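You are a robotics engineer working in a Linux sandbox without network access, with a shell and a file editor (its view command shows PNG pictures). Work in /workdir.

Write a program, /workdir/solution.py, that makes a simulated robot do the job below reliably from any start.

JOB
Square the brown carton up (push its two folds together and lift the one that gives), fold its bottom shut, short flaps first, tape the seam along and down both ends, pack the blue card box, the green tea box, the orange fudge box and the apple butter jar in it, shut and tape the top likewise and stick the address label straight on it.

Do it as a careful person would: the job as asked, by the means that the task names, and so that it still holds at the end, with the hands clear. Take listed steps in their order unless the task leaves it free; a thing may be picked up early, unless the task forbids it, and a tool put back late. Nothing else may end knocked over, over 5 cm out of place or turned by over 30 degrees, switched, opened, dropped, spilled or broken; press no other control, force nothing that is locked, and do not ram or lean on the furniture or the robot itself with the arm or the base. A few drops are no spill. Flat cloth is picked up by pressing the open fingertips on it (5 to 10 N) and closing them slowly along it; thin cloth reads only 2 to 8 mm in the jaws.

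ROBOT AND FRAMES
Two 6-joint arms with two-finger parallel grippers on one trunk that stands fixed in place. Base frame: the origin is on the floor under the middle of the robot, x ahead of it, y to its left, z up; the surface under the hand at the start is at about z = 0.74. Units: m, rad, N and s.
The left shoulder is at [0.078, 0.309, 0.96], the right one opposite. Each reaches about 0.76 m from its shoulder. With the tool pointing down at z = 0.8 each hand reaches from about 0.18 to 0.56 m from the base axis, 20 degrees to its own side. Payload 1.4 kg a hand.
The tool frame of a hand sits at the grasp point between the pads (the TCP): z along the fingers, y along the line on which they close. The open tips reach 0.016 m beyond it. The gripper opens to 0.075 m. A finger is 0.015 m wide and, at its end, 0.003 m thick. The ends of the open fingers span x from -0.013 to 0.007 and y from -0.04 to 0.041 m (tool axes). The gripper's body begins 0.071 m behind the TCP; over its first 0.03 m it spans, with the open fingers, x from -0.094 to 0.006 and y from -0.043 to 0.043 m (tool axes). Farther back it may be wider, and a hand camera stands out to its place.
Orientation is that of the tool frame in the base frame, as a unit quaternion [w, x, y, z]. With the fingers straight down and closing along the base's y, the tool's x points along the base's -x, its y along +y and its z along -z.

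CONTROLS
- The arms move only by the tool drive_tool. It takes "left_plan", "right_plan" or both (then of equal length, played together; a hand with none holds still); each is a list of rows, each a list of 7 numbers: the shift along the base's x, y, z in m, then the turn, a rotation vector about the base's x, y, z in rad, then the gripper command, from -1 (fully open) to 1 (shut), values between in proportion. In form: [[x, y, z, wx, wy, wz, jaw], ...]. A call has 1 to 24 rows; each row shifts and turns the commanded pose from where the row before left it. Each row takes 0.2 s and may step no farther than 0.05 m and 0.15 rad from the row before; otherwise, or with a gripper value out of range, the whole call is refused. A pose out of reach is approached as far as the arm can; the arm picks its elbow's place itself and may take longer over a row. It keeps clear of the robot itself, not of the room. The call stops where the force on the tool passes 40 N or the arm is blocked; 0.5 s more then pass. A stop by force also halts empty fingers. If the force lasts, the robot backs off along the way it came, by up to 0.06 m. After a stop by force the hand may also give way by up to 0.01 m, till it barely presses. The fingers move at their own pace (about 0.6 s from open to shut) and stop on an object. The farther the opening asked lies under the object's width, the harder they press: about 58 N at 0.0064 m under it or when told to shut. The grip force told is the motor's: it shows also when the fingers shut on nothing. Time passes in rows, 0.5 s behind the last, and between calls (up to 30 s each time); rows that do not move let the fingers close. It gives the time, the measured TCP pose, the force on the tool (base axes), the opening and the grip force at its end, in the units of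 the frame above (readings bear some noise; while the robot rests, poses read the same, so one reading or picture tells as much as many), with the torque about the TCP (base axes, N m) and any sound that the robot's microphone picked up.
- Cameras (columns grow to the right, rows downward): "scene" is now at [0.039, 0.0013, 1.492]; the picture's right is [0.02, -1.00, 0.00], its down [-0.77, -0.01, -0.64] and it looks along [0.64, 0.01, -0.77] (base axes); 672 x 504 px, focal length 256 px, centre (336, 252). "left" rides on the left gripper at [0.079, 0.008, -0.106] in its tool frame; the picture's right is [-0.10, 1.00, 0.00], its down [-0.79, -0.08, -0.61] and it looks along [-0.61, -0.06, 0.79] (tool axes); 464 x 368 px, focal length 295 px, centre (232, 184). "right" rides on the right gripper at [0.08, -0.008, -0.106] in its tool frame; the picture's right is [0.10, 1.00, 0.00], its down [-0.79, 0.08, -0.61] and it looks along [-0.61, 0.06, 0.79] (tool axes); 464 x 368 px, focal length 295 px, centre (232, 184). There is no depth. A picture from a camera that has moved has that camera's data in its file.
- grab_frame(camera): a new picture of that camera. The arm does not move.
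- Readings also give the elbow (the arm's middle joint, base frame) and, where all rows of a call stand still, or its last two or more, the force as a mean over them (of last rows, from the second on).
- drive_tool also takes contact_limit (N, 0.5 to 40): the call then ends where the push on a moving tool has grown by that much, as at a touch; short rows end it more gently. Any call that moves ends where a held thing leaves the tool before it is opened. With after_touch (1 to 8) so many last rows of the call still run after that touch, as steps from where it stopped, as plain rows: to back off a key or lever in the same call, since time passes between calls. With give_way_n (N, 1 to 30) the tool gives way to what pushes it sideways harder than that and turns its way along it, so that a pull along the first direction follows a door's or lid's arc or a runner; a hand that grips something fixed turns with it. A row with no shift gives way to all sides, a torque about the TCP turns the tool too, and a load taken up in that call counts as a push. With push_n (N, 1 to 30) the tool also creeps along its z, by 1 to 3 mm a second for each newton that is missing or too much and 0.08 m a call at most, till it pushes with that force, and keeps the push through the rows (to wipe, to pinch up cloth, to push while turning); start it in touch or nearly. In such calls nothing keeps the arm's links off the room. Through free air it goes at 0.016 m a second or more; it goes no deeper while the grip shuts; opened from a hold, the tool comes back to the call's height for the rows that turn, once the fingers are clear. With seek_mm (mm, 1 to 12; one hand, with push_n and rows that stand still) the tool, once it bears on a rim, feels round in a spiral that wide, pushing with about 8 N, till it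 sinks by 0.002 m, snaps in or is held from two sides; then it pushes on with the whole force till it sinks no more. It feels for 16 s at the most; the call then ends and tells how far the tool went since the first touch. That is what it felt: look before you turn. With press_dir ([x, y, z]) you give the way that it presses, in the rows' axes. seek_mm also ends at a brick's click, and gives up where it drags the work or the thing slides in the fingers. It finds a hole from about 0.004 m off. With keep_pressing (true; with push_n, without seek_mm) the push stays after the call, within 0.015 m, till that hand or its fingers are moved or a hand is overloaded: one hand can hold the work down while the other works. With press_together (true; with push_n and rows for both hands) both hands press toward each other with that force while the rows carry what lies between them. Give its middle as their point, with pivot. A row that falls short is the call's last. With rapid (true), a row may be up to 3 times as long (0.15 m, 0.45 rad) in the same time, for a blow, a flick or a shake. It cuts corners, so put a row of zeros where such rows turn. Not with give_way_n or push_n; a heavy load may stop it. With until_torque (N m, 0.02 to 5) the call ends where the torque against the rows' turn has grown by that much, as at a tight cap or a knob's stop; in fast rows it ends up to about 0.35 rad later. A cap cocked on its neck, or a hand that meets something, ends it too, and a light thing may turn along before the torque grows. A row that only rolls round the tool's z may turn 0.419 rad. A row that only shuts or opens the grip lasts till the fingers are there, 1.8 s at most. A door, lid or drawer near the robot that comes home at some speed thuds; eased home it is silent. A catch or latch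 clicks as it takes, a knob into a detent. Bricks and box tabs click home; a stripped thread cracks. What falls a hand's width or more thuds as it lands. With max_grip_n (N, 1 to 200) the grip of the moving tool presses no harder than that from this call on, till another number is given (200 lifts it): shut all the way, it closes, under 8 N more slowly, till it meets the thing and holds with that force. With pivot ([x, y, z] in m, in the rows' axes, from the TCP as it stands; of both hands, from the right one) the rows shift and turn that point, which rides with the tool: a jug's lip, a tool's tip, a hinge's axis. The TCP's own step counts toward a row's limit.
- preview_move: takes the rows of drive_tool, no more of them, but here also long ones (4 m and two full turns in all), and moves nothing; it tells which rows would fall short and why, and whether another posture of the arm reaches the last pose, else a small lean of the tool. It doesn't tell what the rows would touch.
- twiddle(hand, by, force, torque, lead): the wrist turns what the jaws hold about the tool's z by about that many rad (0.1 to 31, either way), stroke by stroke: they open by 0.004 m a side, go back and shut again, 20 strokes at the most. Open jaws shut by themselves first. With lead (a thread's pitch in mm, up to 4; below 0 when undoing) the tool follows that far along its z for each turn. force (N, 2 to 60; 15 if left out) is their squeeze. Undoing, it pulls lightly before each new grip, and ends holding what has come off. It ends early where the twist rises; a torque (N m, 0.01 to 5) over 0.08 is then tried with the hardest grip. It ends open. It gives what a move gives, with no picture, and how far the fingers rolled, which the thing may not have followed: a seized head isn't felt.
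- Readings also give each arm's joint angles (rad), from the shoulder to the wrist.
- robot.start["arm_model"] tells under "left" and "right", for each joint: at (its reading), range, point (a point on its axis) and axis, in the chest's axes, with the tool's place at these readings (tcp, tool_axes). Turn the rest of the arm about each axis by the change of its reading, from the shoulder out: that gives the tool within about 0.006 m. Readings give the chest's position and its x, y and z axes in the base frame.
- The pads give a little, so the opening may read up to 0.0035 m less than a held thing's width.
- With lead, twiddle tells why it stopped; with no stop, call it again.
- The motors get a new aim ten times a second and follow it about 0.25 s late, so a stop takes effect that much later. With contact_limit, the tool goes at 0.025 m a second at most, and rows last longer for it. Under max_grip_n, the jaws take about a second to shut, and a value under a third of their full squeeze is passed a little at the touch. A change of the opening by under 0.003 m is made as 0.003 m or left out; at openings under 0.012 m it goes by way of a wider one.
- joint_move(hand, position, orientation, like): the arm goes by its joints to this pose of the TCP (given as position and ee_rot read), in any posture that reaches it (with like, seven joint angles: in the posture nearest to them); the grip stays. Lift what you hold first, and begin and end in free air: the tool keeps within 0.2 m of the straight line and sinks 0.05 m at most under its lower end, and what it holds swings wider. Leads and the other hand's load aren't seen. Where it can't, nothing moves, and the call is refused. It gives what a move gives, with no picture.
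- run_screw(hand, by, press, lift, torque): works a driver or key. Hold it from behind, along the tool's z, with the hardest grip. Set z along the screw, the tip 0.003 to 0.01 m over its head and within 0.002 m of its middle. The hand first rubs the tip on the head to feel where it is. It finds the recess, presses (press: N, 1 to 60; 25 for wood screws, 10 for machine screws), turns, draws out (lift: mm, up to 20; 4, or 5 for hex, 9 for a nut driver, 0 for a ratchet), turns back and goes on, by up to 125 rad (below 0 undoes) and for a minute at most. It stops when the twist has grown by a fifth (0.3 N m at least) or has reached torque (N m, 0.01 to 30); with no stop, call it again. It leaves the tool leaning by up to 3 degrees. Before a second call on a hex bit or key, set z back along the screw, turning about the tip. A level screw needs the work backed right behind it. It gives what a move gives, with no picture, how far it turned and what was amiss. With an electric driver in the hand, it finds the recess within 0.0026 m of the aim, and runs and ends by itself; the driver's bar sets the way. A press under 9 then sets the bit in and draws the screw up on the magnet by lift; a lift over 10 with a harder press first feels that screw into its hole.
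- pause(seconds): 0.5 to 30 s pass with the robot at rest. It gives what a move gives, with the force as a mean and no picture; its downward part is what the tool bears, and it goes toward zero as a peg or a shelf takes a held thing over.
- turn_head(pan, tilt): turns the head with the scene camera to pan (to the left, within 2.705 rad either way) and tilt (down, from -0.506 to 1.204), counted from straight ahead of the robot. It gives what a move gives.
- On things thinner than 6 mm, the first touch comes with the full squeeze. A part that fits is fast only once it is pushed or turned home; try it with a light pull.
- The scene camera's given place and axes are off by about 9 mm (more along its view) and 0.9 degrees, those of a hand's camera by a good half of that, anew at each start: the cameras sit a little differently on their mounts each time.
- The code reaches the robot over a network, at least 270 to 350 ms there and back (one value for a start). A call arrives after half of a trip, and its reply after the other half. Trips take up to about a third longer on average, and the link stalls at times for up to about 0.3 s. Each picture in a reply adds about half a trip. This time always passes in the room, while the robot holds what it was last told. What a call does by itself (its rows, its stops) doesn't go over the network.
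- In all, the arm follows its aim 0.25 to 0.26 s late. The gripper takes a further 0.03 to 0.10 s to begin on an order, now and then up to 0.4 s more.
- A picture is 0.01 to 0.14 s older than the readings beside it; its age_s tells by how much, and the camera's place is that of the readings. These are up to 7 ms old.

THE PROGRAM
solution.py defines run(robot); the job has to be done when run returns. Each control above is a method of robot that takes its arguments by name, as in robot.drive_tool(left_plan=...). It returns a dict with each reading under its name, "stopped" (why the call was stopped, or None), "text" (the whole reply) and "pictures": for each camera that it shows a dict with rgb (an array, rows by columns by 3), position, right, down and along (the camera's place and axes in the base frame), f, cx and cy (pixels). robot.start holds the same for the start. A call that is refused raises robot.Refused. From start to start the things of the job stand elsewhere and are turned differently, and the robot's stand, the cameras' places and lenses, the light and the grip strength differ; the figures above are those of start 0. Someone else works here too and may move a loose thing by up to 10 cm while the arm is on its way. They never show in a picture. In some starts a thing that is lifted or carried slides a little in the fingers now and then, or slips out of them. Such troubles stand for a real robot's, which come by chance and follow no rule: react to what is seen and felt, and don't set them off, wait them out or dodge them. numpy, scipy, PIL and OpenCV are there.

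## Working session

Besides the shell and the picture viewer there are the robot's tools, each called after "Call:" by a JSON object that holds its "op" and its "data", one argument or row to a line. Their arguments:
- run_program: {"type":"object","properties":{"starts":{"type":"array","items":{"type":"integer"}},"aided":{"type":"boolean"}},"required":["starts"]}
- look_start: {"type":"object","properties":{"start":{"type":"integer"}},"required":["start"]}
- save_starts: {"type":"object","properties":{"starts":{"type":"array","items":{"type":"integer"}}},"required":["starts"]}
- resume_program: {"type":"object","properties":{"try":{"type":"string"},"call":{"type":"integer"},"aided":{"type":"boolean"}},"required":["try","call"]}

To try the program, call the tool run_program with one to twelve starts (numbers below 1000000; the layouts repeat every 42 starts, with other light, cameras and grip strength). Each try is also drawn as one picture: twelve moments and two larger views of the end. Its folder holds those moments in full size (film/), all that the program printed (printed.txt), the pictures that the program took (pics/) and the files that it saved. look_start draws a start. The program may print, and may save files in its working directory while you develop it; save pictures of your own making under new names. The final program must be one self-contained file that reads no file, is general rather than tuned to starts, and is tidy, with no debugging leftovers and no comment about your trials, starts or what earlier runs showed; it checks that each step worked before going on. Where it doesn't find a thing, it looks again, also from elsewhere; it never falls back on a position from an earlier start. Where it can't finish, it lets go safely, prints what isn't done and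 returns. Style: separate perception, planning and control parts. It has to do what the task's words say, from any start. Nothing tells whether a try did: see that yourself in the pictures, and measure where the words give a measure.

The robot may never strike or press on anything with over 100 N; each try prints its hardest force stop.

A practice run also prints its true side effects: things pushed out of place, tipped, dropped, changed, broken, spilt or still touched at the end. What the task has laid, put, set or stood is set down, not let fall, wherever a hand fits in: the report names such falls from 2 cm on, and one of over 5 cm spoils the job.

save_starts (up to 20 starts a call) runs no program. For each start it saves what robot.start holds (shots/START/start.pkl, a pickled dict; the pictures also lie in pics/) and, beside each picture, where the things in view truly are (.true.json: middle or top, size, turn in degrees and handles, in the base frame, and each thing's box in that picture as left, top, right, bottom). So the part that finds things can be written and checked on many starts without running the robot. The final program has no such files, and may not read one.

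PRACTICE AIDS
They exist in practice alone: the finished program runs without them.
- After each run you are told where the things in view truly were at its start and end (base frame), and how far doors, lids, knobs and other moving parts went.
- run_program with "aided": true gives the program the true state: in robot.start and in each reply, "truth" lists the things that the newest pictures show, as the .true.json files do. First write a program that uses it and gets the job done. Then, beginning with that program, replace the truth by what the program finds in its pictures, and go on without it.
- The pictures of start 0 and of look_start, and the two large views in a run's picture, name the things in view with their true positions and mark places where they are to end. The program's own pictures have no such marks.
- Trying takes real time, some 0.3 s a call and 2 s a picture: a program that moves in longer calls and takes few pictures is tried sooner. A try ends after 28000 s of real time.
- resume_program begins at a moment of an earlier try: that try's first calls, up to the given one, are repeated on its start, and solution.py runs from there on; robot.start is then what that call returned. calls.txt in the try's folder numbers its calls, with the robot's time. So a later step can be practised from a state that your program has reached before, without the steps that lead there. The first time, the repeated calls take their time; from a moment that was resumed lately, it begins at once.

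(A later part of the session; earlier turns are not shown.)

```bash
cd /workdir && export OMP_NUM_THREADS=1; timeout 200 python t_fold2.py 098 61:255:270:near 65:285:310:near; grep -n "near\|fold the bottom" runs/098_start65/log.txt | head; grep -n "fold the bottom" runs/098_start6[145]/log.txt
```

```text
61:255:270:near
255 -3/61 y30 N3.9 T4.5 Y-1.9 M0.24 | hold 87,72,-18 F 0,0,-12
256 2/62 y32 N5.2 T2.5 Y0.1 M0.32 | hold 86,73,-18 F -2,0,-12
257 7/62 y31 N6.3 T2.5 Y1.0 M0.39 | hold 86,73,-18 F -2,1,-12
258 17/66 y29 N6.9 T2.2 Y2.1 M0.46 | hold 85,73,-20 F -5,0,-13
259 25/59 y28 N5.7 T-1.3 Y3.2 M0.34 | hold 89,75,-19 F -3,0,-12
260 37/41 y25 N7.5 T5.7 Y1.7 M0.31 | hold 95,76,-20 F -5,0,-14
261 37/41 y24 N7.2 T2.8 Y1.3 M0.30 | hold 94,76,-20 F -6,0,-10
262 37/42 y25 N4.9 T5.4 Y2.4 M0.21 | hold 93,76,-19 F -7,-1,-11
263 37/42 y24 N6.2 T9.3 Y2.3 M0.26 | hold 93,76,-19 F -6,-3,-13
264 46/46 y22 N9.1 T2.1 Y0.5 M0.42 | hold 99,77,-20 F -7,-2,-13
265 49/47 y22 N10.4 T8.4 Y-0.6 M0.50 | hold 97,77,-20 F -11,2,-12
266 49/50 y20 N9.8 T8.6 Y0.7 M0.50 | hold 97,77,-20 F -10,0,-13
267 72/31 y10 N8.6 T6.9 Y1.8 M0.27 | hold 98,79,-20 F -9,1,-12
268 70/33 y11 N6.5 T7.3 Y1.6 M0.21 | hold 97,79,-20 F -8,-1,-12
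269 70/33 y10 N3.9 T9.0 Y4.0 M0.13 | hold 99,79,-20 F -9,-2,-13
270 70/33 y11 N3.1 T7.8 Y6.9 M0.11 | hold 99,79,-20 F -8,-3,-14
65:285:310:near
285 48/93 y-107 N0.9 T1.2 Y2.4 M0.09 | hold 88,98,62 F 1,-7,1
286 47/92 y-111 N0.1 T0.2 Y2.8 M0.01 | hold 88,94,52 F -1,-3,-1
287 46/90 y-114 N0.3 T-0.1 Y3.2 M0.02 | hold 90,88,41 F -1,-4,-1
288 46/89 y-114 N-0.8 T0.2 Y4.2 M-0.07 | hold 89,86,30 F 0,-3,-4
289 46/89 y-113 N0.9 T0.3 Y5.6 M0.08 | hold 88,81,36 F 0,-8,1
290 46/89 y-113 N0.9 T-0.1 Y5.2 M0.08 | hold 88,76,31 F 0,-6,-7
291 46/90 y-112 N-0.6 T-1.1 Y6.5 M-0.06 | hold 88,71,27 F 0,-8,-6
292 46/90 y-113 N0.5 T1.0 Y6.0 M0.05 | hold 88,66,20 F 1,-6,-11
293 45/89 y-113 N0.7 T0.4 Y4.4 M0.06 | hold 88,64,14 F 0,-5,-11
294 45/91 y-113 N-0.3 T-1.2 Y4.1 M-0.03 | hold 88,63,10 F 0,-6,-10
295 46/96 y-110 N1.3 T0.3 Y2.0 M0.12 | hold 85,70,-18 F -1,-1,-17
296 45/95 y-112 N1.0 T0.1 Y0.0 M0.09 | hold 85,71,-19 F -1,0,-17
297 33/119 y-98 N0.1 T0.3 Y0.3 M0.01 | hold 85,71,-19 F -1,0,-16
298 47/160 y-137 N-0.3 T-2.9 Y1.7 M-0.05 | hold 84,71,-19 F -1,0,-16
299 61/133 y-127 N-1.7 T5.2 Y-4.1 M-0.22 | hold 84,71,-19 F 0,0,-16
300 62/132 y-117 N-0.4 T-5.6 Y6.2 M-0.05 | hold 86,75,-20 F 0,1,-16
301 63/132 y-111 N1.7 T-1.4 Y3.4 M0.23 | hold 84,72,-16 F 0,1,-14
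302 65/131 y-100 N1.8 T-2.4 Y5.9 M0.23 | hold 84,73,-16 F 0,-2,-13
303 68/127 y-91 N-0.2 T3.0 Y1.5 M-0.03 | hold 84,72,-16 F 0,-4,-13
304 73/123 y-83 N1.6 T-4.7 Y5.9 M0.20 | hold 84,73,-16 F -1,-2,-13
305 72/124 y-80 N1.0 T-2.3 Y5.0 M0.13 | hold 83,70,-15 F 0,-3,-13
306 71/125 y-78 N0.0 T4.2 Y1.2 M0.00 | hold 83,70,-15 F 0,-1,-12
307 74/124 y-74 N2.0 T-1.4 Y3.1 M0.25 | hold 83,71,-16 F 0,-1,-11
308 79/121 y-72 N4.8 T-3.9 Y4.3 M0.59 | hold 83,71,-15 F 0,0,-12
309 81/121 y-74 N5.9 T-1.6 Y3.0 M0.72 | hold 83,68,-16 F 0,1,-12
310 84/123 y-75 N6.7 T0.8 Y2.1 M0.83 | hold 84,68,-16 F 0,0,-13
21:# fold the bottom shut 265 627s
runs/098_start61/log.txt:16:# fold the bottom shut 191 478s
runs/098_start61/log.txt:20:Trying to fold the bottom shut: the right hand met something.
runs/098_start61/log.txt:22:Trying to fold the bottom shut: the right hand has no reach for the move.
runs/098_start61/log.txt:24:Trying to fold the bottom shut: the right hand has no reach for the move.
runs/098_start61/log.txt:26:Trying to fold the bottom shut: the right hand has no reach for the move.
runs/098_start61/log.txt:27:Not done: fold the bottom shut; tape the bottom; lay it on its side; stand it upright; pack the blue card box; pack the green tea box; pack the orange fudge box; pack the apple butter jar; fold the top shut; tape the top; stick the label on; put the tape gun back.
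runs/098_start64/log.txt:19:# fold the bottom shut 213 490s
runs/098_start64/log.txt:23:Trying to fold the bottom shut: the right hand met something.
runs/098_start64/log.txt:25:Trying to fold the bottom shut: the right hand has no reach for the move.
runs/098_start64/log.txt:27:Trying to fold the bottom shut: the right hand has no reach for the move.
runs/098_start64/log.txt:29:Trying to fold the bottom shut: the right hand has no reach for the move.
runs/098_start64/log.txt:30:Not done: fold the bottom shut; tape the bottom; lay it on its side; stand it upright; pack the blue card box; pack the green tea box; pack the orange fudge box; pack the apple butter jar; fold the top shut; tape the top; stick the label on; put the tape gun back.
runs/098_start65/log.txt:21:# fold the bottom shut 265 627s
```

```bash
cd /workdir && cat runs/098_start61/log.txt; ls runs/098_start61 runs/098_start61/film runs/098_start61/pics | head -80; cat dv.py; cat trc.py; cat e_job.py; cat src/hook.py
```

```text
# find the things 0 0s
 ~ apple -8,-0,11
 C 449 -170 3 ly s2 [0 0 0 0]  ~ -4,-2,-0 
# make room 61 199s
 ~ apple -8,-1,16
 c 65 apple   8,1,-16 
 ~ apple -8,-4,12
 C 449 -170 3 ly s2 [0 0 0 0]  ~ -4,-2,-0 
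 c 85 tape g  -8,-11,-2 
# square the carton 98 303s
 C 449 -170 3 ly s2 [0 0 0 0]  ~ -4,0,-0 
 C 456 -168 1 ly s95 [0 0 0 0]  ~ -4,-0,0 s95
# stand it bottom up 168 426s
 C 456 -168 1 ly s95 [0 0 0 0]  ~ -4,-0,0 
 C 457 -156 36 up s85 [0 0 0 0]  ~ -5,3,0 s85
# fold the bottom shut 191 478s
 C 457 -156 36 up s85 [0 0 0 0]  ~ -5,3,0 
 C 449 -151 40 up s88 [-0 38 1 0]  ~ 0,-3,1 
 C 454 -154 40 up s88 [-2 101 -1 110]  ~ -3,2,0 
Trying to fold the bottom shut: the right hand met something.
 C 486 -96 64 up s90 [0 90 0 66]  ~ -4,-0,-0 
Trying to fold the bottom shut: the right hand has no reach for the move.
 C 486 -96 64 up s90 [0 90 0 66]  ~ -4,-1,0 
Trying to fold the bottom shut: the right hand has no reach for the move.
 C 486 -96 64 up s90 [0 90 0 66]  ~ -4,-1,0 
Trying to fold the bottom shut: the right hand has no reach for the move.
Not done: fold the bottom shut; tape the bottom; lay it on its side; stand it upright; pack the blue card box; pack the green tea box; pack the orange fudge box; pack the apple butter jar; fold the top shut; tape the top; stick the label on; put the tape gun back.
runs/098_start61:
calls.pkl
calls.txt
checks.pkl
film
film.png
log.pkl
log.txt
pics
printed.txt
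solution.py

runs/098_start61/film:
00_0s.png
01_35s.png
02_73s.png
03_133s.png
04_190s.png
05_273s.png
06_319s.png
07_399s.png
08_441s.png
09_533s.png
10_622s.png
11_640s.png

runs/098_start61/pics:
000_left.json
000_left.png
000_right.json
000_right.png
000_scene.json
000_scene.png
005_scene.json
005_scene.png
010_scene.json
010_scene.png
013_scene.json
013_scene.png
017_scene.json
017_scene.png
019_scene.json
019_scene.png
025_scene.json
025_scene.png
031_scene.json
031_scene.png
036_scene.json
036_scene.png
040_scene.json
040_scene.png
046_scene.json
046_scene.png
048_scene.json
048_scene.png
050_scene.json
050_scene.png
055_scene.json
055_scene.png
060_scene.json
060_scene.png
063_scene.json
063_scene.png
065_scene.json
065_scene.png
069_scene.json
069_scene.png
072_scene.json
072_scene.png
075_scene.json
075_scene.png
078_scene.json
078_scene.png
079_scene.json
079_scene.png
082_left.json
082_left.png
100_scene.json
100_scene.png
101_scene.json
import pickle,glob,cv2,numpy as np
def logs(run,start='*'):
    for d in sorted(glob.glob(f'/workdir/runs/{run}_start{start}'),key=lambda d:int(d.split('start')[1])):
        try: L=pickle.load(open(d+'/log.pkl','rb'))
        except FileNotFoundError: continue
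        for e in L: e['pic']['rgb']=cv2.imdecode(e['pic']['rgb'],1); e['T']={t['name']:t for t in e.get('truth') or []}
        yield int(d.split('start')[1]),L
def mont(ims,c,name='a'):
    ims=list(ims)
    while len(ims)%c: ims.append(ims[0]*0)
    cv2.imwrite(f'/workdir/v/{name}.png',np.vstack([np.hstack(ims[i:i+c]) for i in range(0,len(ims),c)])[...,::-1])
def pose(e,a):
    from core import Frame,V,Rotation
    w,x,y,z=e[a.name+'_ee_rot']; return Frame(V(*e[a.name+'_position']),Rotation.from_quat([x,y,z,w]).as_matrix())
def joints(e,a): return np.array(e[a.name+'_joint angles'])[[0,1,3,4,5,6]]
np.set_printoptions(precision=1,suppress=True,linewidth=200)
def view_of(e):
    """the view and state that the program had at a logged picture"""
    import core as c
    c.ROBOT=None; S=c.loads(e['state']); cam=c.Camera.of(e['pic']); C=c.Calibration(); C.unknowns=S['unknowns']
    for a,x in zip(c.ARMS,S['errors']): a.errors=x
    if e['camera']=='scene':
        v=c.View(C.camera(cam),e['pic']['rgb']); v.hidden|=v.mask([c.PLATFORM.corners()],2)
        for a in c.ARMS: v.hide(*a.balls(joints(e,a),e[a.name+'_finger_gap']))
    else:
        a=c.LEFT if e['camera']=='left' else c.RIGHT; read=pose(e,a); true=c.Frame(*a.chain(joints(e,a))[:2])
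        v=c.View(c.replace(cam,origin=true.place(read.local(cam.origin)),axes=true.axes@read.axes.T@cam.axes),e['pic']['rgb'])
        x,r=a.balls(joints(e,a),e[a.name+'_finger_gap']); v.hide(x[:len(c.HAND)-5],r[:len(c.HAND)-5]-.004)
    return v,S['scene']
def overlay(v,rgb,things,z=2,dim=True):
    im=cv2.resize(rgb,None,fx=z,fy=z,interpolation=cv2.INTER_CUBIC)
    if dim: m=cv2.resize(np.uint8(v.hidden),None,fx=z,fy=z)>0; im[m]=im[m]//2+np.uint8([0,0,60])
    for t,col in things:
        for h in (t.hulls() if t else []): cv2.polylines(im,[cv2.convexHull(np.int32((v.project(h)+.5)*z*16-8))],True,col,1,cv2.LINE_AA,4)
    return im
def check(run,step):
    """the job as it stood at a checkpoint"""
    import core as c
    c.ROBOT=None; c.DevJob=type('DevJob',(c.Job,),{}); c.DevEye=type('DevEye',(c.Eye,),{})
    C=pickle.load(open(sorted(glob.glob('/workdir/runs/%s*'%run))[-1]+'/checks.pkl','rb')); k,=[k for k in C if k.startswith(step)]
    job,err=c.loads(C[k][1])
    for a,x in zip(c.ARMS,err): a.errors=x
    return job
"""trc.py RUN START lo hi : tips in the carton's frame (as last known) per call"""
import core as c, dv, numpy as np, pickle, sys
from core import *
run,s,lo,hi=sys.argv[1],*map(int,sys.argv[2:5]); arms=[a for a in ARMS if len(sys.argv)<6 or a.name[0] in sys.argv[5]]
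for st,L in dv.logs(run,s): pass
for k in pickle.load(open(f'runs/{run}_start{s}/calls.pkl','rb')):
    if not lo<=k[0]<=hi: continue
    if k[1]=='grab_frame': print(k[0],'pic'); continue
    e=[e for e in L if e['n']<k[0] and 'state' in e][-1:] or L[:1]
    v,S=dv.view_of(e[-1]); F=S.carton.rim if S.carton.standing else S.carton.frame; o=[]
    for a in arms:
        q=dv.joints(k[2],a); P=Frame(*a.chain(q)[:2]); R=F.axes.T@P.axes; tip=F.local(P.place(TIP))
        o+=[a.name[0],'%d,%d,%d'%tuple(tip*1000),'z%d,%d,%d'%tuple(R[:,2]*100),'g%.0f'%(k[2][a.name+'_finger_gap']*1000),'F%d,%d,%d'%tuple(F.axes.T@k[2][a.name+'_force'])]
    print(k[0],*o,k[2].get('heard') or '',(k[2].get('stopped') or '')[:60])
import builtins
def print(*a,**k):
    s=' '.join(map(str,a)); open('log.txt','a').write(s+'\n')
    if PEEK or FINE or s[0] not in ' #': builtins.print(*(['@%d'%ROBOT.n] if s[0] not in ' #' else []),s[:700])
class DevEye(Eye):
    def thing(s,thing,view=None):
        try: seen=Eye.thing(s,thing,view)
        except Setback: seen=None
        t=true_thing(ROBOT.truth,thing)
        if t and (seen is None or seen.apart(t)>.006 or abs(wrapped(seen.yaw-t.yaw,180))>4 and not getattr(t,'round',0)): print(' ~',thing.name[:5],diff(seen,t))
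        if seen is None and not(ORACLE and t): raise Setback('not seen')
        return t if ORACLE and t else seen
    def carton(s,shapes,view=None,**free):
        try: seen=Eye.carton(s,shapes,view,**free)
        except Setback: seen=None
        t,e=true_carton(ROBOT.truth,replace(shapes[0],shear=seen.shear) if seen and free else shapes[0])
        if t: print(' C',brief(t),'res%.0f'%(e*1000) if e>.004 else '','~',diff(seen,t),'s%.0f'%seen.shear if seen and free else '')
        if seen is None and not(ORACLE and t): raise Setback('not seen')
        if ORACLE and t:
            like=seen if seen and seen.standing==t.standing else shapes[0]
            s.scene.carton=replace(like,x=t.x,y=t.y,yaw=t.yaw,standing=t.standing,shear=t.shear if free else like.shear)
        return s.scene.carton
    def confirm(s,thing,arm=None):
        try: Eye.confirm(s,thing,arm); moved=False
        except Setback: moved=True
        t,e=true_carton(ROBOT.truth,thing) if isinstance(thing,Carton) else (true_thing(ROBOT.truth,thing),0)
        if moved or t and t.apart(thing)>.006: print(' c',ROBOT.n,thing.name[:6],'MOVED' if moved else '',diff(t,thing),'res%.0f'%(e*1000) if e>.004 else '')
        if (moved if not(ORACLE and t) else t.apart(thing)>.014): raise Setback('moved')
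    def gun_grasp(s,before):
        g=Eye.gun_grasp(s,before); print(' grasp',(g.origin-GUN_GRASP.origin)[0]*1000//1,np.degrees(turn_between(GUN_GRASP.axes,g.axes)[1])//1); return g
def peek(d,tag,arms):
    ROBOT.grab_frame(camera='scene'); S=ROBOT.job.scene; t,e=true_carton(ROBOT.truth,S.carton); W=S.carton.frame.axes
    o=' '.join(a.name[0]+str(np.int32(np.round(W.T@d.error(a)*1000))).replace(' ',',').replace(',,',',').replace(',,',',').replace('[,','[') for a in arms)
    print('  ',ROBOT.n,tag,o,(brief(t) if e<.012 else TILT) if t else '','res%.0f'%(e*1000) if t and .012>e>.004 else '',*extra(d),*(d.heard-{''})); 
def extra(d):
    T=ROBOT.truth; S=ROBOT.job.scene; rim=S.carton.rim
    if d.load[RIGHT] and 'red tape gun' in T and d.key[RIGHT].spot[0]>.1:
        t=T['red tape gun']; G=d.pose(RIGHT).axes@GUN_GRASP.axes.T; v=V(*t['centre'])-t['handles'][0]; a=G@V(.0935,.017,0); G=turn_of(np.cross(a,v)/length(a)/length(v))@G
        c=true_carton(T,S.carton)[0]; rim=c.rim if c else rim; p=rim.local(V(*t['centre'])+G@V(.1405,-.0495,0))
        yield 'roller %d,%d,%d'%tuple(p*1000)+' off %d,%d,%d'%tuple(1000*rim.axes.T@(rim.place(p)-d.where(RIGHT,d.key[RIGHT].spot)))
    if ROBOT.note.startswith('pack'):
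        t=T.get(ROBOT.note[9:])
        if t: yield 'good %d,%d,%d'%tuple(1000*S.carton.frame.local(V(*t['centre'])))+' y%d t%d'%(wrapped(t['yaw']-S.carton.yaw-90,180),t['tilt'])
    if ROBOT.note.startswith('stick') and 'address label' in T:
        t=T['address label']; yield 'label %d,%d,%d'%tuple(1000*rim.local(V(*t['centre'])))+' y%d t%d'%(wrapped(t['yaw']-S.carton.yaw,180),t['tilt'])
def on(names): return any(ROBOT.note.startswith(k) for k in names.split(',') if k)
_follow,_command=Driver.follow,Driver.command
def follow(s,*paths,**k):
    import sys
    line=sys._getframe(1); s.inside=True
    try: _follow(s,*paths,**k)
    finally:
        s.inside=False
        if on(PEEK) and line.f_code.co_name!='relax': peek(s,([n for n,v in line.f_locals.items() if v is paths[0]]+['.'])[0],[p.arm for p in paths])
def command(s,paths,**k):
    _command(s,paths,**k)
    if on(FINE) and getattr(s,'inside',0): peek(s,'-',[p.arm for p in paths])
Driver.follow,Driver.command=follow,command
class DevJob(Job):
    def attempt(s,name,step):
        if s.skip and name!=s.skip: return True
        s.skip=None; ROBOT.note=name; s.eye.latest=None; s.driver.reading.pop('pictures',0); s.driver.reading.pop('truth',0); s.driver.reading.pop('arm_model',0)
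        ROBOT.checks[name]=(ROBOT.n,dumps((s,[a.errors for a in ARMS])))
        if name==STOP: raise KeyboardInterrupt
        print('#',name,ROBOT.n,'%.0fs'%ROBOT.last['time']); s.TRIES=TRIES
        return Job.attempt(s,name,step)
    def recover(s):
        if TRIES>1: Job.recover(s)
def run(robot):
    global ROBOT
    ROBOT=Dev(robot)
    if CHECK:
        job,errors=loads(base64.b64decode(CHECK[2])); job.skip=CHECK[0]
        for k,v in vars(DevJob(ROBOT)).items(): job.__dict__.setdefault(k,v)
        for k,v in vars(DevEye(job.driver)).items(): job.eye.__dict__.setdefault(k,v)
        job.driver.heard=set(); job.driver.__dict__.setdefault('bracing',None); ROBOT.job=job
        for a,e in zip(ARMS,errors): a.errors=e
        exec(FIX)
    else:
        job=DevJob(ROBOT); job.skip=None; job.eye=DevEye(job.driver)
    ROBOT.job=job
    try: job.run()
    except KeyboardInterrupt: pass
    except Exception: print(traceback.format_exc()[-900:])
    ROBOT.save()
import pickle,base64,zlib,time,io,traceback
np.set_printoptions(precision=1,suppress=True,linewidth=200)
CHECK=None; STOP=None; ORACLE=True; TRIES=1; TILT=''; PEEK=''; FINE=''; FIX=''
class Dev:
    def __init__(s,robot):
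        s.robot=robot; s.start=robot.start; s.Refused=robot.Refused; s.n=CHECK[1] if CHECK else 0; s.log=[]; s.calls=[]; s.last=dict(robot.start); s.truth={}; s.note=''; s.checks={}; s.job=None
    def __getattr__(s,name):
        def f(**k):
            r=getattr(s.robot,name)(**k); s.n+=1; s.last.update(r)
            if 'out of reach' in r.get('text',''): print([l[:400] for l in r['text'].split('\n') if 'reach' in l])
            if r.get('truth'): s.truth={t['name']:t for t in r['truth']}
            s.calls.append((s.n,name,{a:b for a,b in r.items() if a not in('pictures','truth','text')},s.note))
            if name=='grab_frame':
                d={a:b for a,b in s.last.items() if a not in('pictures','arm_model','text')}; p=dict(r['pictures'][k['camera']])
                p['rgb']=cv2.imencode('.png',p['rgb'])[1]; d.update(pic=p,camera=k['camera'],n=s.n,note=s.note)
                if s.job: d['state']=dumps(dict(scene=s.job.eye.scene,unknowns=s.job.eye.calibration.unknowns,errors=[a.errors for a in ARMS],key=s.job.driver.key))
                s.log.append(d)
            return r
        return f
    def save(s):
        pickle.dump(s.log,open('log.pkl','wb')); pickle.dump(s.calls,open('calls.pkl','wb')); pickle.dump(s.checks,open('checks.pkl','wb'))
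def dumps(obj):
    class P(pickle.Pickler):
        def persistent_id(s,o):
            if isinstance(o,Arm): return o.name.upper()
            if isinstance(o,Dev): return 'ROBOT'
            if isinstance(o,type) and globals().get(o.__name__) is o and o.__module__==Arm.__module__: return o.__name__
    f=io.BytesIO(); P(f).dump(obj); return zlib.compress(f.getvalue())
def loads(blob):
    class U(pickle.Unpickler):
        def persistent_load(s,k): return globals()[k]
    return U(io.BytesIO(zlib.decompress(blob))).load()
def true_carton(T,like):
    sides=['back','right','front','left'] if like.tail_shut else ['front','right','back','left']; lead,tail=('top','bottom') if like.tail_shut else ('bottom','top')
    now=lambda k:T.get('brown carton '+k,{}).get('now'); ch={}
    if now('left wall') is not None: sh=now('left wall')
    elif now('back wall') is not None: sh=180-now('back wall')
    elif now('right wall') is not None: sh=now('right wall')
    else: sh=like.shear if not like.tail_shut else 90
    ch['shear']=180-sh if like.tail_shut else sh
    for k,s in zip(('near','right','far','left'),sides):
        if now(f'{s} {lead} flap') is not None: ch[k]=now(f'{s} {lead} flap')
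    best=None
    for standing in(False,True):
        c=replace(like,standing=standing,**ch); o=replace(c,x=0,y=0,yaw=0); P=o.panels(); A=[];B=[]
        for i,s in enumerate(sides):
            hinge=P[4+i,:2].mean(0); wall=P[i]; ax=wall[3]-wall[0]; ax=ax/length(ax); top=wall[2:].mean(0)
            for k,p in((f'{s} {lead} flap',hinge),(f'{s} {tail} flap',top-ax*(.101-.004*(i%2))),(f'{s} wall',top-ax*.0505)):
                t=T.get('brown carton '+k)
                if t: A.append(p); B.append(t['pivot'] if 'flap' in k else t['centre'])
        w=P[sides.index('front')]; ax=(w[3]-w[0])/length(w[3]-w[0]); mid=w[2:].mean(0)-ax*.0505; u=(w[1]-w[0])/length(w[1]-w[0]); I=T.get('brown carton inside')
        if 'brown carton' in T: A.append(mid); B.append(T['brown carton']['centre'])
        if len(A)<4 and I:
            p=mid+.0817*np.cross(ax,u)+.045*ax*(-1 if like.tail_shut else 1); yaw=like.yaw+wrapped(I['yaw']+90-like.yaw,180)
            for k in(-.1,.1): A.append(p+V(0,k,0)); B.append(I['top']+Rz(yaw)@V(0,k,0))
        elif len(A)==1:
            yaw=like.yaw+wrapped(T['brown carton']['yaw']+90-like.yaw,180); A=[mid+V(0,k,0) for k in(-.1,.1)]; B=[B[0]+Rz(yaw)@V(0,k,0) for k in(-.1,.1)]
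        if len(A)<2: return None,9
        A,B=np.array(A),np.array(B); r=least_squares(lambda q:(Frame.level(*q,0).place(A)-B).ravel(),[like.x,like.y,like.yaw],x_scale=[1,1,300]); e=np.abs(r.fun).max()
        if best is None or e<best[1]: best=replace(c,x=r.x[0],y=r.x[1],yaw=r.x[2]),e
        if standing and len(A)>3:
            R=Rotation.align_vectors(B-B.mean(0),A-A.mean(0))[0].as_matrix(); foot=B.mean(0)+R@(V(-.083,0,TABLE_Z)-A.mean(0)); global TILT
            TILT='ypr %d,%d,%d'%tuple(Rotation.from_matrix(R).as_euler('ZYX',degrees=True))+' foot %d,%d,%d'%tuple((foot-TABLE_Z*UP)*1000)
    return best
def true_thing(T,like):
    if isinstance(like,Good) and like.name in T: t=T[like.name]; return replace(like,x=t['centre'][0],y=t['centre'][1],yaw=0 if like.round else t['yaw'])
    if isinstance(like,Gun) and 'red tape gun' in T: t=T['red tape gun']; c=V(*t['centre'])+Rz(t['yaw'])@V(.1405,-.0495,0); return Gun(c[0],c[1],t['yaw'])
    if isinstance(like,Feeder) and 'address label' in T: t=T['address label']; c=V(*t['centre'])+Rz(t['yaw']+90)@V(.026,0,0); return Feeder(c[0],c[1],t['yaw']+90)
def brief(c): return '%.0f %.0f %.0f'%(c.x*1000,c.y*1000,c.yaw)+(' %s s%.0f [%.0f %.0f %.0f %.0f]'%('up' if c.standing else 'ly',c.shear,c.near,c.right,c.far,c.left) if isinstance(c,Carton) else '')
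def diff(a,b): return 'none' if a is None else '%.0f,%.0f,%.0f'%((a.x-b.x)*1000,(a.y-b.y)*1000,wrapped(a.yaw-b.yaw,180))
```

```bash
cd /workdir && for s in 45 55 58 59 62 65; do echo "=== $s"; grep -v "^ ~" runs/098_start$s/log.txt | cut -c1-110 | uniq; done; grep -l MOVED runs/0[789]*/log.txt | wc -l; grep MOVED runs/0[789]*/log.txt | cut -c6-90
```

```text
=== 45
# find the things 0 0s
 C 475 -194 11 ly s2 [0 0 0 0]  ~ -3,1,0 
# make room 56 163s
Trying to make room: the right hand has no reach for the move.
Not done: make room; square the carton; stand it bottom up; fold the bottom shut; tape the bottom; lay it on i
=== 55
# find the things 0 0s
 C 413 -292 -6 ly s2 [0 0 0 0]  ~ -5,-1,1 
# make room 49 143s
 c 72 orange  6,0,-2 
 c 91 apple   7,1,3 
 C 413 -292 -6 ly s2 [0 0 0 0]  ~ -5,-1,1 
 C 442 -257 -6 ly s2 [0 0 0 0]  ~ -6,-0,1 
 c 147 tape g  -7,-12,-3 
 c 154 tape g  -8,-6,-2 
 c 161 tape g  -6,1,-1 
 c 168 tape g  -7,4,-1 
Trying to make room: the tape gun is out of reach.
 C 442 -257 -6 ly s2 [0 0 0 0]  ~ -6,-0,1 
 c 179 tape g  -8,1,-1 
 c 186 tape g  -5,4,-1 
 c 193 tape g  -6,2,-1 
 c 200 tape g  -4,5,-0 
Trying to make room: the tape gun is out of reach.
 C 442 -257 -6 ly s2 [0 0 0 0]  ~ -6,-0,1 
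 c 211 tape g  -7,2,-1 
 c 218 tape g  -7,5,-2 
 c 225 tape g  -6,2,-1 
 c 232 tape g  -4,5,-1 
Trying to make room: the tape gun is out of reach.
 C 442 -257 -6 ly s2 [0 0 0 0]  ~ -6,-0,1 
 c 250 tape g  -8,-0,-1 
 c 264 tape g  -8,-0,-1 
Trying to make room: the tape gun is out of reach.
Not done: make room; square the carton; stand it bottom up; fold the bottom shut; tape the bottom; lay it on i
=== 58
# find the things 0 0s
 C 509 -138 -29 ly s2 [0 0 0 0]  ~ -5,4,-0 
# make room 45 132s
 C 509 -138 -29 ly s2 [0 0 0 0]  ~ -5,4,-0 
 C 449 -153 4 ly s2 [0 0 0 0]  ~ -6,2,0 
 c 74 tape g  -3,-12,-2 
# square the carton 87 240s
 C 449 -153 4 ly s2 [0 0 0 0]  ~ -6,2,0 
 C 456 -149 3 ly s94 [0 0 0 0]  ~ -6,0,-0 s94
# stand it bottom up 158 367s
 C 456 -149 3 ly s94 [0 0 0 0]  ~ -6,0,-0 
 C 447 -164 38 up s86 [0 0 0 0]  ~ -6,3,0 s86
# fold the bottom shut 181 421s
 C 447 -164 38 up s86 [0 0 0 0]  ~ -6,3,0 
 C 435 -154 39 up s87 [-0 38 -0 0]  ~ -2,-1,-0 
 C 439 -156 37 up s88 [-1 104 -1 110]  ~ -6,4,-1 
 c 245 carton  5,-4,0 
Trying to fold the bottom shut: the left hand met something.
 C 453 -150 51 up s90 [53 90 0 90]  ~ -7,3,0 
 c 300 carton  6,-3,-0 
# tape the bottom 343 684s
 C 462 -153 51 up s92 [90 93 90 90]  ~ -7,0,0 
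 c 346 tape g  -2,-16,-2 
 grasp 9.0 -1.0
 c 360 carton  6,-1,-0 
 C 464 -157 51 up s90 [90 90 90 90]  ~ -9,5,0 
Trying to tape the bottom: the tape has not stuck all the way.
 C 464 -157 51 up s90 [90 90 90 90]  ~ -9,5,0 
 c 428 carton  7,-2,-0 
Trying to tape the bottom: the far flap is not down.
 C 464 -157 51 up s90 [53 90 0 90]  ~ -9,5,0 
 c 446 carton  7,-3,0 
 C 472 -152 52 up s92 [90 90 90 90]  ~ -7,0,1 
 c 510 tape g  -1,-12,-1 
Trying to tape the bottom: stopped in row 5 (right hand): the held thing left the tool; the commanded pose is 
 C 474 -154 52 up s90 [53 90 53 90]  ~ -9,3,0 
 c 528 carton  7,-1,-0 
Trying to tape the bottom: the far flap is not down.
Not done: tape the bottom; lay it on its side; stand it upright; pack the blue card box; pack the green tea bo
=== 59
# find the things 0 0s
["right hand out of reach, approached as far as the arm can: row 24 (row 24: the arm would meet the robot's bo
Trying to find the things: an arm fell short.
["right hand out of reach, approached as far as the arm can: row 1 (row 1: the arm would meet the robot's body
Getting the right hand clear: an arm fell short.
 C 308 -47 12 ly s2 [0 0 0 0]  ~ -7,2,-0 
# make room 88 265s
 C 308 -47 12 ly s2 [0 0 0 0]  ~ -7,1,0 
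 c 104 carton  6,-0,-0 
 C 416 -148 -6 ly s2 [0 0 0 0]  ~ -5,2,0 
 c 128 tape g  -7,-8,-2 
# square the carton 141 397s
 C 416 -148 -6 ly s2 [0 0 0 0]  ~ -5,2,0 
 C 427 -141 -8 ly s92 [0 0 0 0]  ~ -5,4,-0 s92
# stand it bottom up 212 523s
 C 427 -141 -8 ly s92 [0 0 0 0]  ~ -5,4,-0 
 c 217 carton  5,-4,0 
 C 438 -133 37 up s87 [0 0 0 0]  ~ -5,2,1 s87
# fold the bottom shut 235 580s
 C 438 -133 37 up s87 [0 0 0 0]  ~ -6,2,1 
 c 239 carton  6,-1,-1 
 C 436 -131 39 up s87 [-0 38 1 0]  ~ -3,-2,1 
 C 442 -131 40 up s88 [-2 92 -1 110]  ~ -5,1,0 
# tape the bottom 342 754s
 C 458 -128 48 up s92 [90 92 90 90]  ~ -4,3,-0 
 c 345 tape g  -4,-16,-2 
 grasp 10.0 -1.0
 C 461 -129 48 up s90 [90 90 90 90]  ~ -7,2,0 
# lay it on its side 421 903s
 C 461 -129 48 up s90 [90 90 90 90]  ~ -7,3,0 
Trying to lay it on its side: there is no room to move the thing.
 C 461 -129 48 up s90 [90 90 90 90]  ~ -7,3,0 
Trying to lay it on its side: there is no room to move the thing.
 C 461 -129 48 up s90 [90 90 90 90]  ~ -7,3,0 
Trying to lay it on its side: there is no room to move the thing.
 C 461 -129 48 up s90 [90 90 90 90]  ~ -7,3,0 
Trying to lay it on its side: there is no room to move the thing.
Not done: lay it on its side; stand it upright; pack the blue card box; pack the green tea box; pack the orang
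=== 62
# find the things 0 0s
 C 459 -167 -17 ly s2 [0 0 0 0]  ~ -8,3,1 
# make room 53 162s
 c 78 apple   11,1,-10 
 C 459 -167 -17 ly s2 [0 0 0 0]  ~ -8,3,1 
 c 101 carton  7,-1,-0 
 C 456 -172 -2 ly s2 [0 0 0 0]  ~ -7,1,0 
 c 123 tape g  0,-13,-1 
# square the carton 137 359s
 C 456 -172 -2 ly s2 [0 0 0 0]  ~ -7,-0,0 
 c 142 carton  7,1,-0 
 C 464 -171 -3 ly s94 [0 0 0 0]  ~ -7,2,0 s94
# stand it bottom up 207 484s
 C 464 -171 -3 ly s94 [0 0 0 0]  ~ -7,2,0 
 c 212 carton  6,-1,-0 
 C 437 -131 37 up s88 [0 0 0 0]  ~ -8,2,0 s88
# fold the bottom shut 230 539s
 C 437 -131 37 up s88 [0 0 0 0]  ~ -8,2,0 
 c 234 carton  7,-0,-1 
 C 437 -132 39 up s88 [-0 38 1 0]  ~ -5,-2,1 
 C 442 -135 41 up s88 [-1 101 -1 110]  ~ -7,2,0 
 c 293 carton  7,-2,-0 
# tape the bottom 342 718s
 C 461 -132 50 up s92 [90 90 90 90]  ~ -5,3,-1 
 c 345 tape g  1,-13,-1 
 grasp 5.0 0.0
 c 359 carton  5,-3,2 
 C 465 -132 50 up s90 [90 90 90 90]  ~ -9,3,0 
# lay it on its side 421 863s
 C 465 -132 50 up s90 [90 90 90 90]  ~ -9,3,0 
 c 427 carton  6,-1,0 
 C 482 -127 8 ly s90 [0 0 0 0]  ~ -7,3,0 
# stand it upright 440 916s
 C 482 -127 8 ly s90 [0 0 0 0]  ~ -7,3,0 
 c 444 carton  6,3,-0 
 C 447 -176 39 up s90 [0 0 0 0]  ~ -10,2,0 
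# pack the blue card box 462 968s
 C 447 -176 39 up s90 [0 0 0 0]  ~ -10,2,0 
 c 467 blue c  6,2,-2 
 c 499 carton  7,1,-1 
# pack the green tea box 509 1063s
 C 444 -173 38 up s90 [0 0 0 0]  ~ -9,2,1 
 c 514 green   6,2,0 
 c 542 carton  7,1,-1 
# pack the orange fudge box 552 1146s
 C 433 -179 39 up s90 [0 0 0 0]  ~ -10,2,1 
 c 558 orange MOVED -32,55,-0 
Trying to pack the orange fudge box: moved.
 C 433 -179 39 up s90 [0 0 0 0]  ~ -10,2,0 
 c 595 carton  8,1,-1 
# pack the apple butter jar 604 1256s
 C 425 -183 40 up s90 [0 0 0 0]  ~ -9,1,0 
 c 610 apple   12,5,12 
 c 633 apple   7,2,-4 
 c 642 carton  7,1,-0 
# fold the top shut 652 1356s
 C 425 -183 40 up s90 [0 0 0 0]  ~ -9,1,0 
 c 657 carton  7,1,-1 
 C 441 -166 41 up s88 [-2 38 1 -2]  ~ -7,-2,0 
 C 441 -167 40 up s88 [-1 92 1 106]  ~ -9,2,0 
 c 721 carton  9,-1,-0 
["right hand out of reach, approached as far as the arm can: row 1 (row 1: the arm would meet the robot's body
Trying to fold the top shut: an arm fell short.
["right hand out of reach, approached as far as the arm can: row 1 (row 1: the arm would meet the robot's body
Getting the right hand clear: an arm fell short.
 C 455 -340 32 up s90 [53 90 0 90]  ~ -10,3,0 
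Trying to fold the top shut: the right hand has no reach for the move.
['right hand out of reach, approached as far as the arm can: row 4 (row 4: joint 4 at its end (1 is at the sho
Getting the right hand clear: an arm fell short.
Getting the right hand clear: the move is out of reach.
 C 453 -338 32 up s88 [53 90 50 90]  ~ -8,0,0 
Trying to fold the top shut: the right hand has no reach for the move.
 C 453 -338 32 up s88 [53 90 50 90]  ~ -8,0,0 
Trying to fold the top shut: the right hand has no reach for the move.
Not done: fold the top shut; tape the top; stick the label on; put the tape gun back.
=== 65
# find the things 0 0s
 C 366 -267 -1 ly s2 [0 0 0 0]  ~ -7,-1,1 
# make room 53 166s
Trying to make room: stopped in row 4 (left hand): the held thing left the tool; the commanded pose is now the
Trying to make room: the left hand met something.
 c 104 orange MOVED 5,-2,-3 
Trying to make room: moved.
 C 366 -267 -1 ly s2 [0 0 0 0]  ~ -6,-1,1 
 c 153 carton  6,1,-1 
 C 446 -201 -7 ly s2 [0 0 0 0]  ~ -6,1,0 
# square the carton 172 445s
 C 446 -201 -7 ly s2 [0 0 0 0]  ~ -6,2,0 
 C 456 -201 -9 ly s93 [0 2 0 0]  ~ -6,4,0 s93
# stand it bottom up 242 572s
 C 456 -201 -9 ly s93 [0 2 0 0]  ~ -6,4,-0 
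 c 247 carton  6,-5,0 
 C 456 -154 36 up s86 [0 0 0 0]  ~ -6,4,0 s86
# fold the bottom shut 265 627s
 C 456 -154 36 up s86 [0 0 0 0]  ~ -6,4,0 
 c 269 carton  6,-3,0 
 C 453 -154 38 up s87 [-0 38 1 1]  ~ -4,1,0 
 C 460 -157 38 up s88 [-1 88 -1 110]  ~ -6,3,-0 
 c 327 carton  5,-3,0 
# tape the bottom 372 802s
 C 462 -160 37 up s91 [90 90 90 90]  ~ -8,2,1 
 c 375 tape g  -2,-11,-1 
 grasp 5.0 -1.0
 c 393 carton  8,-2,-1 
 C 463 -161 38 up s90 [90 90 90 90]  ~ -7,3,-1 
Trying to tape the bottom: the tape has not stuck all the way.
 C 463 -161 38 up s90 [90 90 90 90]  ~ -7,3,-1 
 c 460 carton  6,-2,0 
 C 462 -160 37 up s91 [90 90 90 90]  ~ -6,1,1 
 c 471 tape g  -1,-13,-1 
 grasp 5.0 -2.0
 c 485 carton  6,-1,-1 
 C 465 -159 38 up s90 [90 90 90 90]  ~ -7,4,-1 
Trying to tape the bottom: the tape has not stuck all the way.
 C 465 -159 38 up s90 [90 90 90 90]  ~ -7,4,-1 
 c 552 carton  6,-3,1 
 C 464 -158 38 up s91 [90 90 90 90]  ~ -7,1,0 
 c 561 tape g  -2,-13,-1 
 grasp 4.0 -1.0
 c 575 carton  7,-1,-0 
 C 466 -158 38 up s90 [90 90 90 90]  ~ -8,4,-0 
# lay it on its side 635 1280s
 C 466 -158 38 up s90 [90 90 90 90]  ~ -8,4,-0 
 c 641 carton  6,-2,1 
 C 455 -150 8 ly s90 [0 0 0 0]  ~ -5,4,0 
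# stand it upright 654 1333s
 C 455 -150 8 ly s90 [0 0 0 0]  ~ -5,4,0 
 C 458 -153 38 up s90 [0 0 0 0]  ~ -7,3,0 
# pack the blue card box 676 1383s
 C 458 -153 38 up s90 [0 0 0 0]  ~ -7,3,0 
 c 705 carton  6,-2,-0 
# pack the green tea box 715 1465s
 C 456 -151 38 up s90 [0 0 0 0]  ~ -7,4,0 
 c 728 carton  6,-2,-0 
# pack the orange fudge box 738 1515s
 C 444 -156 37 up s90 [0 0 0 0]  ~ -7,2,0 
 c 744 orange MOVED 6,0,3 
Trying to pack the orange fudge box: moved.
 C 431 -166 35 up s90 [0 0 0 0]  ~ -7,3,0 
 c 754 orange  7,-0,4 
 c 781 carton  6,-1,-0 
# pack the apple butter jar 790 1642s
 C 423 -171 35 up s90 [0 0 0 0]  ~ -6,3,0 
# fold the top shut 836 1735s
 C 423 -171 35 up s90 [0 0 0 0]  ~ -6,3,0 
 C 453 -149 40 up s89 [-2 38 1 -1]  ~ -7,1,0 
 C 448 -147 38 up s89 [-1 96 1 107]  ~ -7,3,-0 
 c 901 carton  7,-3,0 
# tape the top 945 1914s
 C 452 -144 40 up s89 [90 96 90 90]  ~ -7,3,-0 
 c 948 tape g  -1,-14,-2 
 grasp 8.0 -1.0
 c 967 carton  7,-3,0 
 C 453 -146 40 up s90 [90 90 90 90]  ~ -7,3,-0 
# stick the label on 1027 2059s
 C 453 -146 40 up s90 [90 90 90 90]  ~ -7,3,-0 
 c 1040 carton  14,-6,-2 
 C 460 -148 40 up s90 [90 90 90 90]  ~ -7,3,-1 
# put the tape gun back 1065 2163s
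 c 1070 tape g  -1,-15,-2 
The carton is packed, taped and labelled.
12
090_start2/log.txt: c 98 carton MOVED 18,7,-2 
090_start2/log.txt: c 130 carton MOVED 17,-0,-1 
090_start2/log.txt: c 164 carton MOVED 16,1,-1 
091_start2/log.txt: c 126 carton MOVED 18,8,-2 
093_start42/log.txt: c 56 orange MOVED 4,0,-0 
093_start42/log.txt: c 65 orange MOVED 4,-0,-1 
093_start42/log.txt: c 74 orange MOVED 4,0,-0 
093_start54/log.txt: c 53 apple  MOVED 13,60,-16 
095_start42/log.txt: c 528 orange MOVED 3,1,0 
095_start42/log.txt: c 724 carton MOVED 22,5,-14 
095_start47/log.txt: c 364 tape g MOVED 78,27,-12 
095_start47/log.txt: c 389 tape g MOVED 100,-17,-33 
095_start51/log.txt: c 767 carton MOVED 11,3,-6 
095_start52/log.txt: c 783 carton MOVED 19,2,-9 
095_start52/log.txt: c 1013 tape g MOVED 106,15,-4 
095_start54/log.txt: c 353 carton MOVED 20,5,-8 
095_start54/log.txt: c 413 tape g MOVED -3,6,7 
095_start54/log.txt: c 518 tape g MOVED -4,6,7 
095_start56/log.txt: c 744 carton MOVED 18,4,-10 
098_start62/log.txt: c 558 orange MOVED -32,55,-0 
098_start65/log.txt: c 104 orange MOVED 5,-2,-3 
098_start65/log.txt: c 744 orange MOVED 6,0,3 
```

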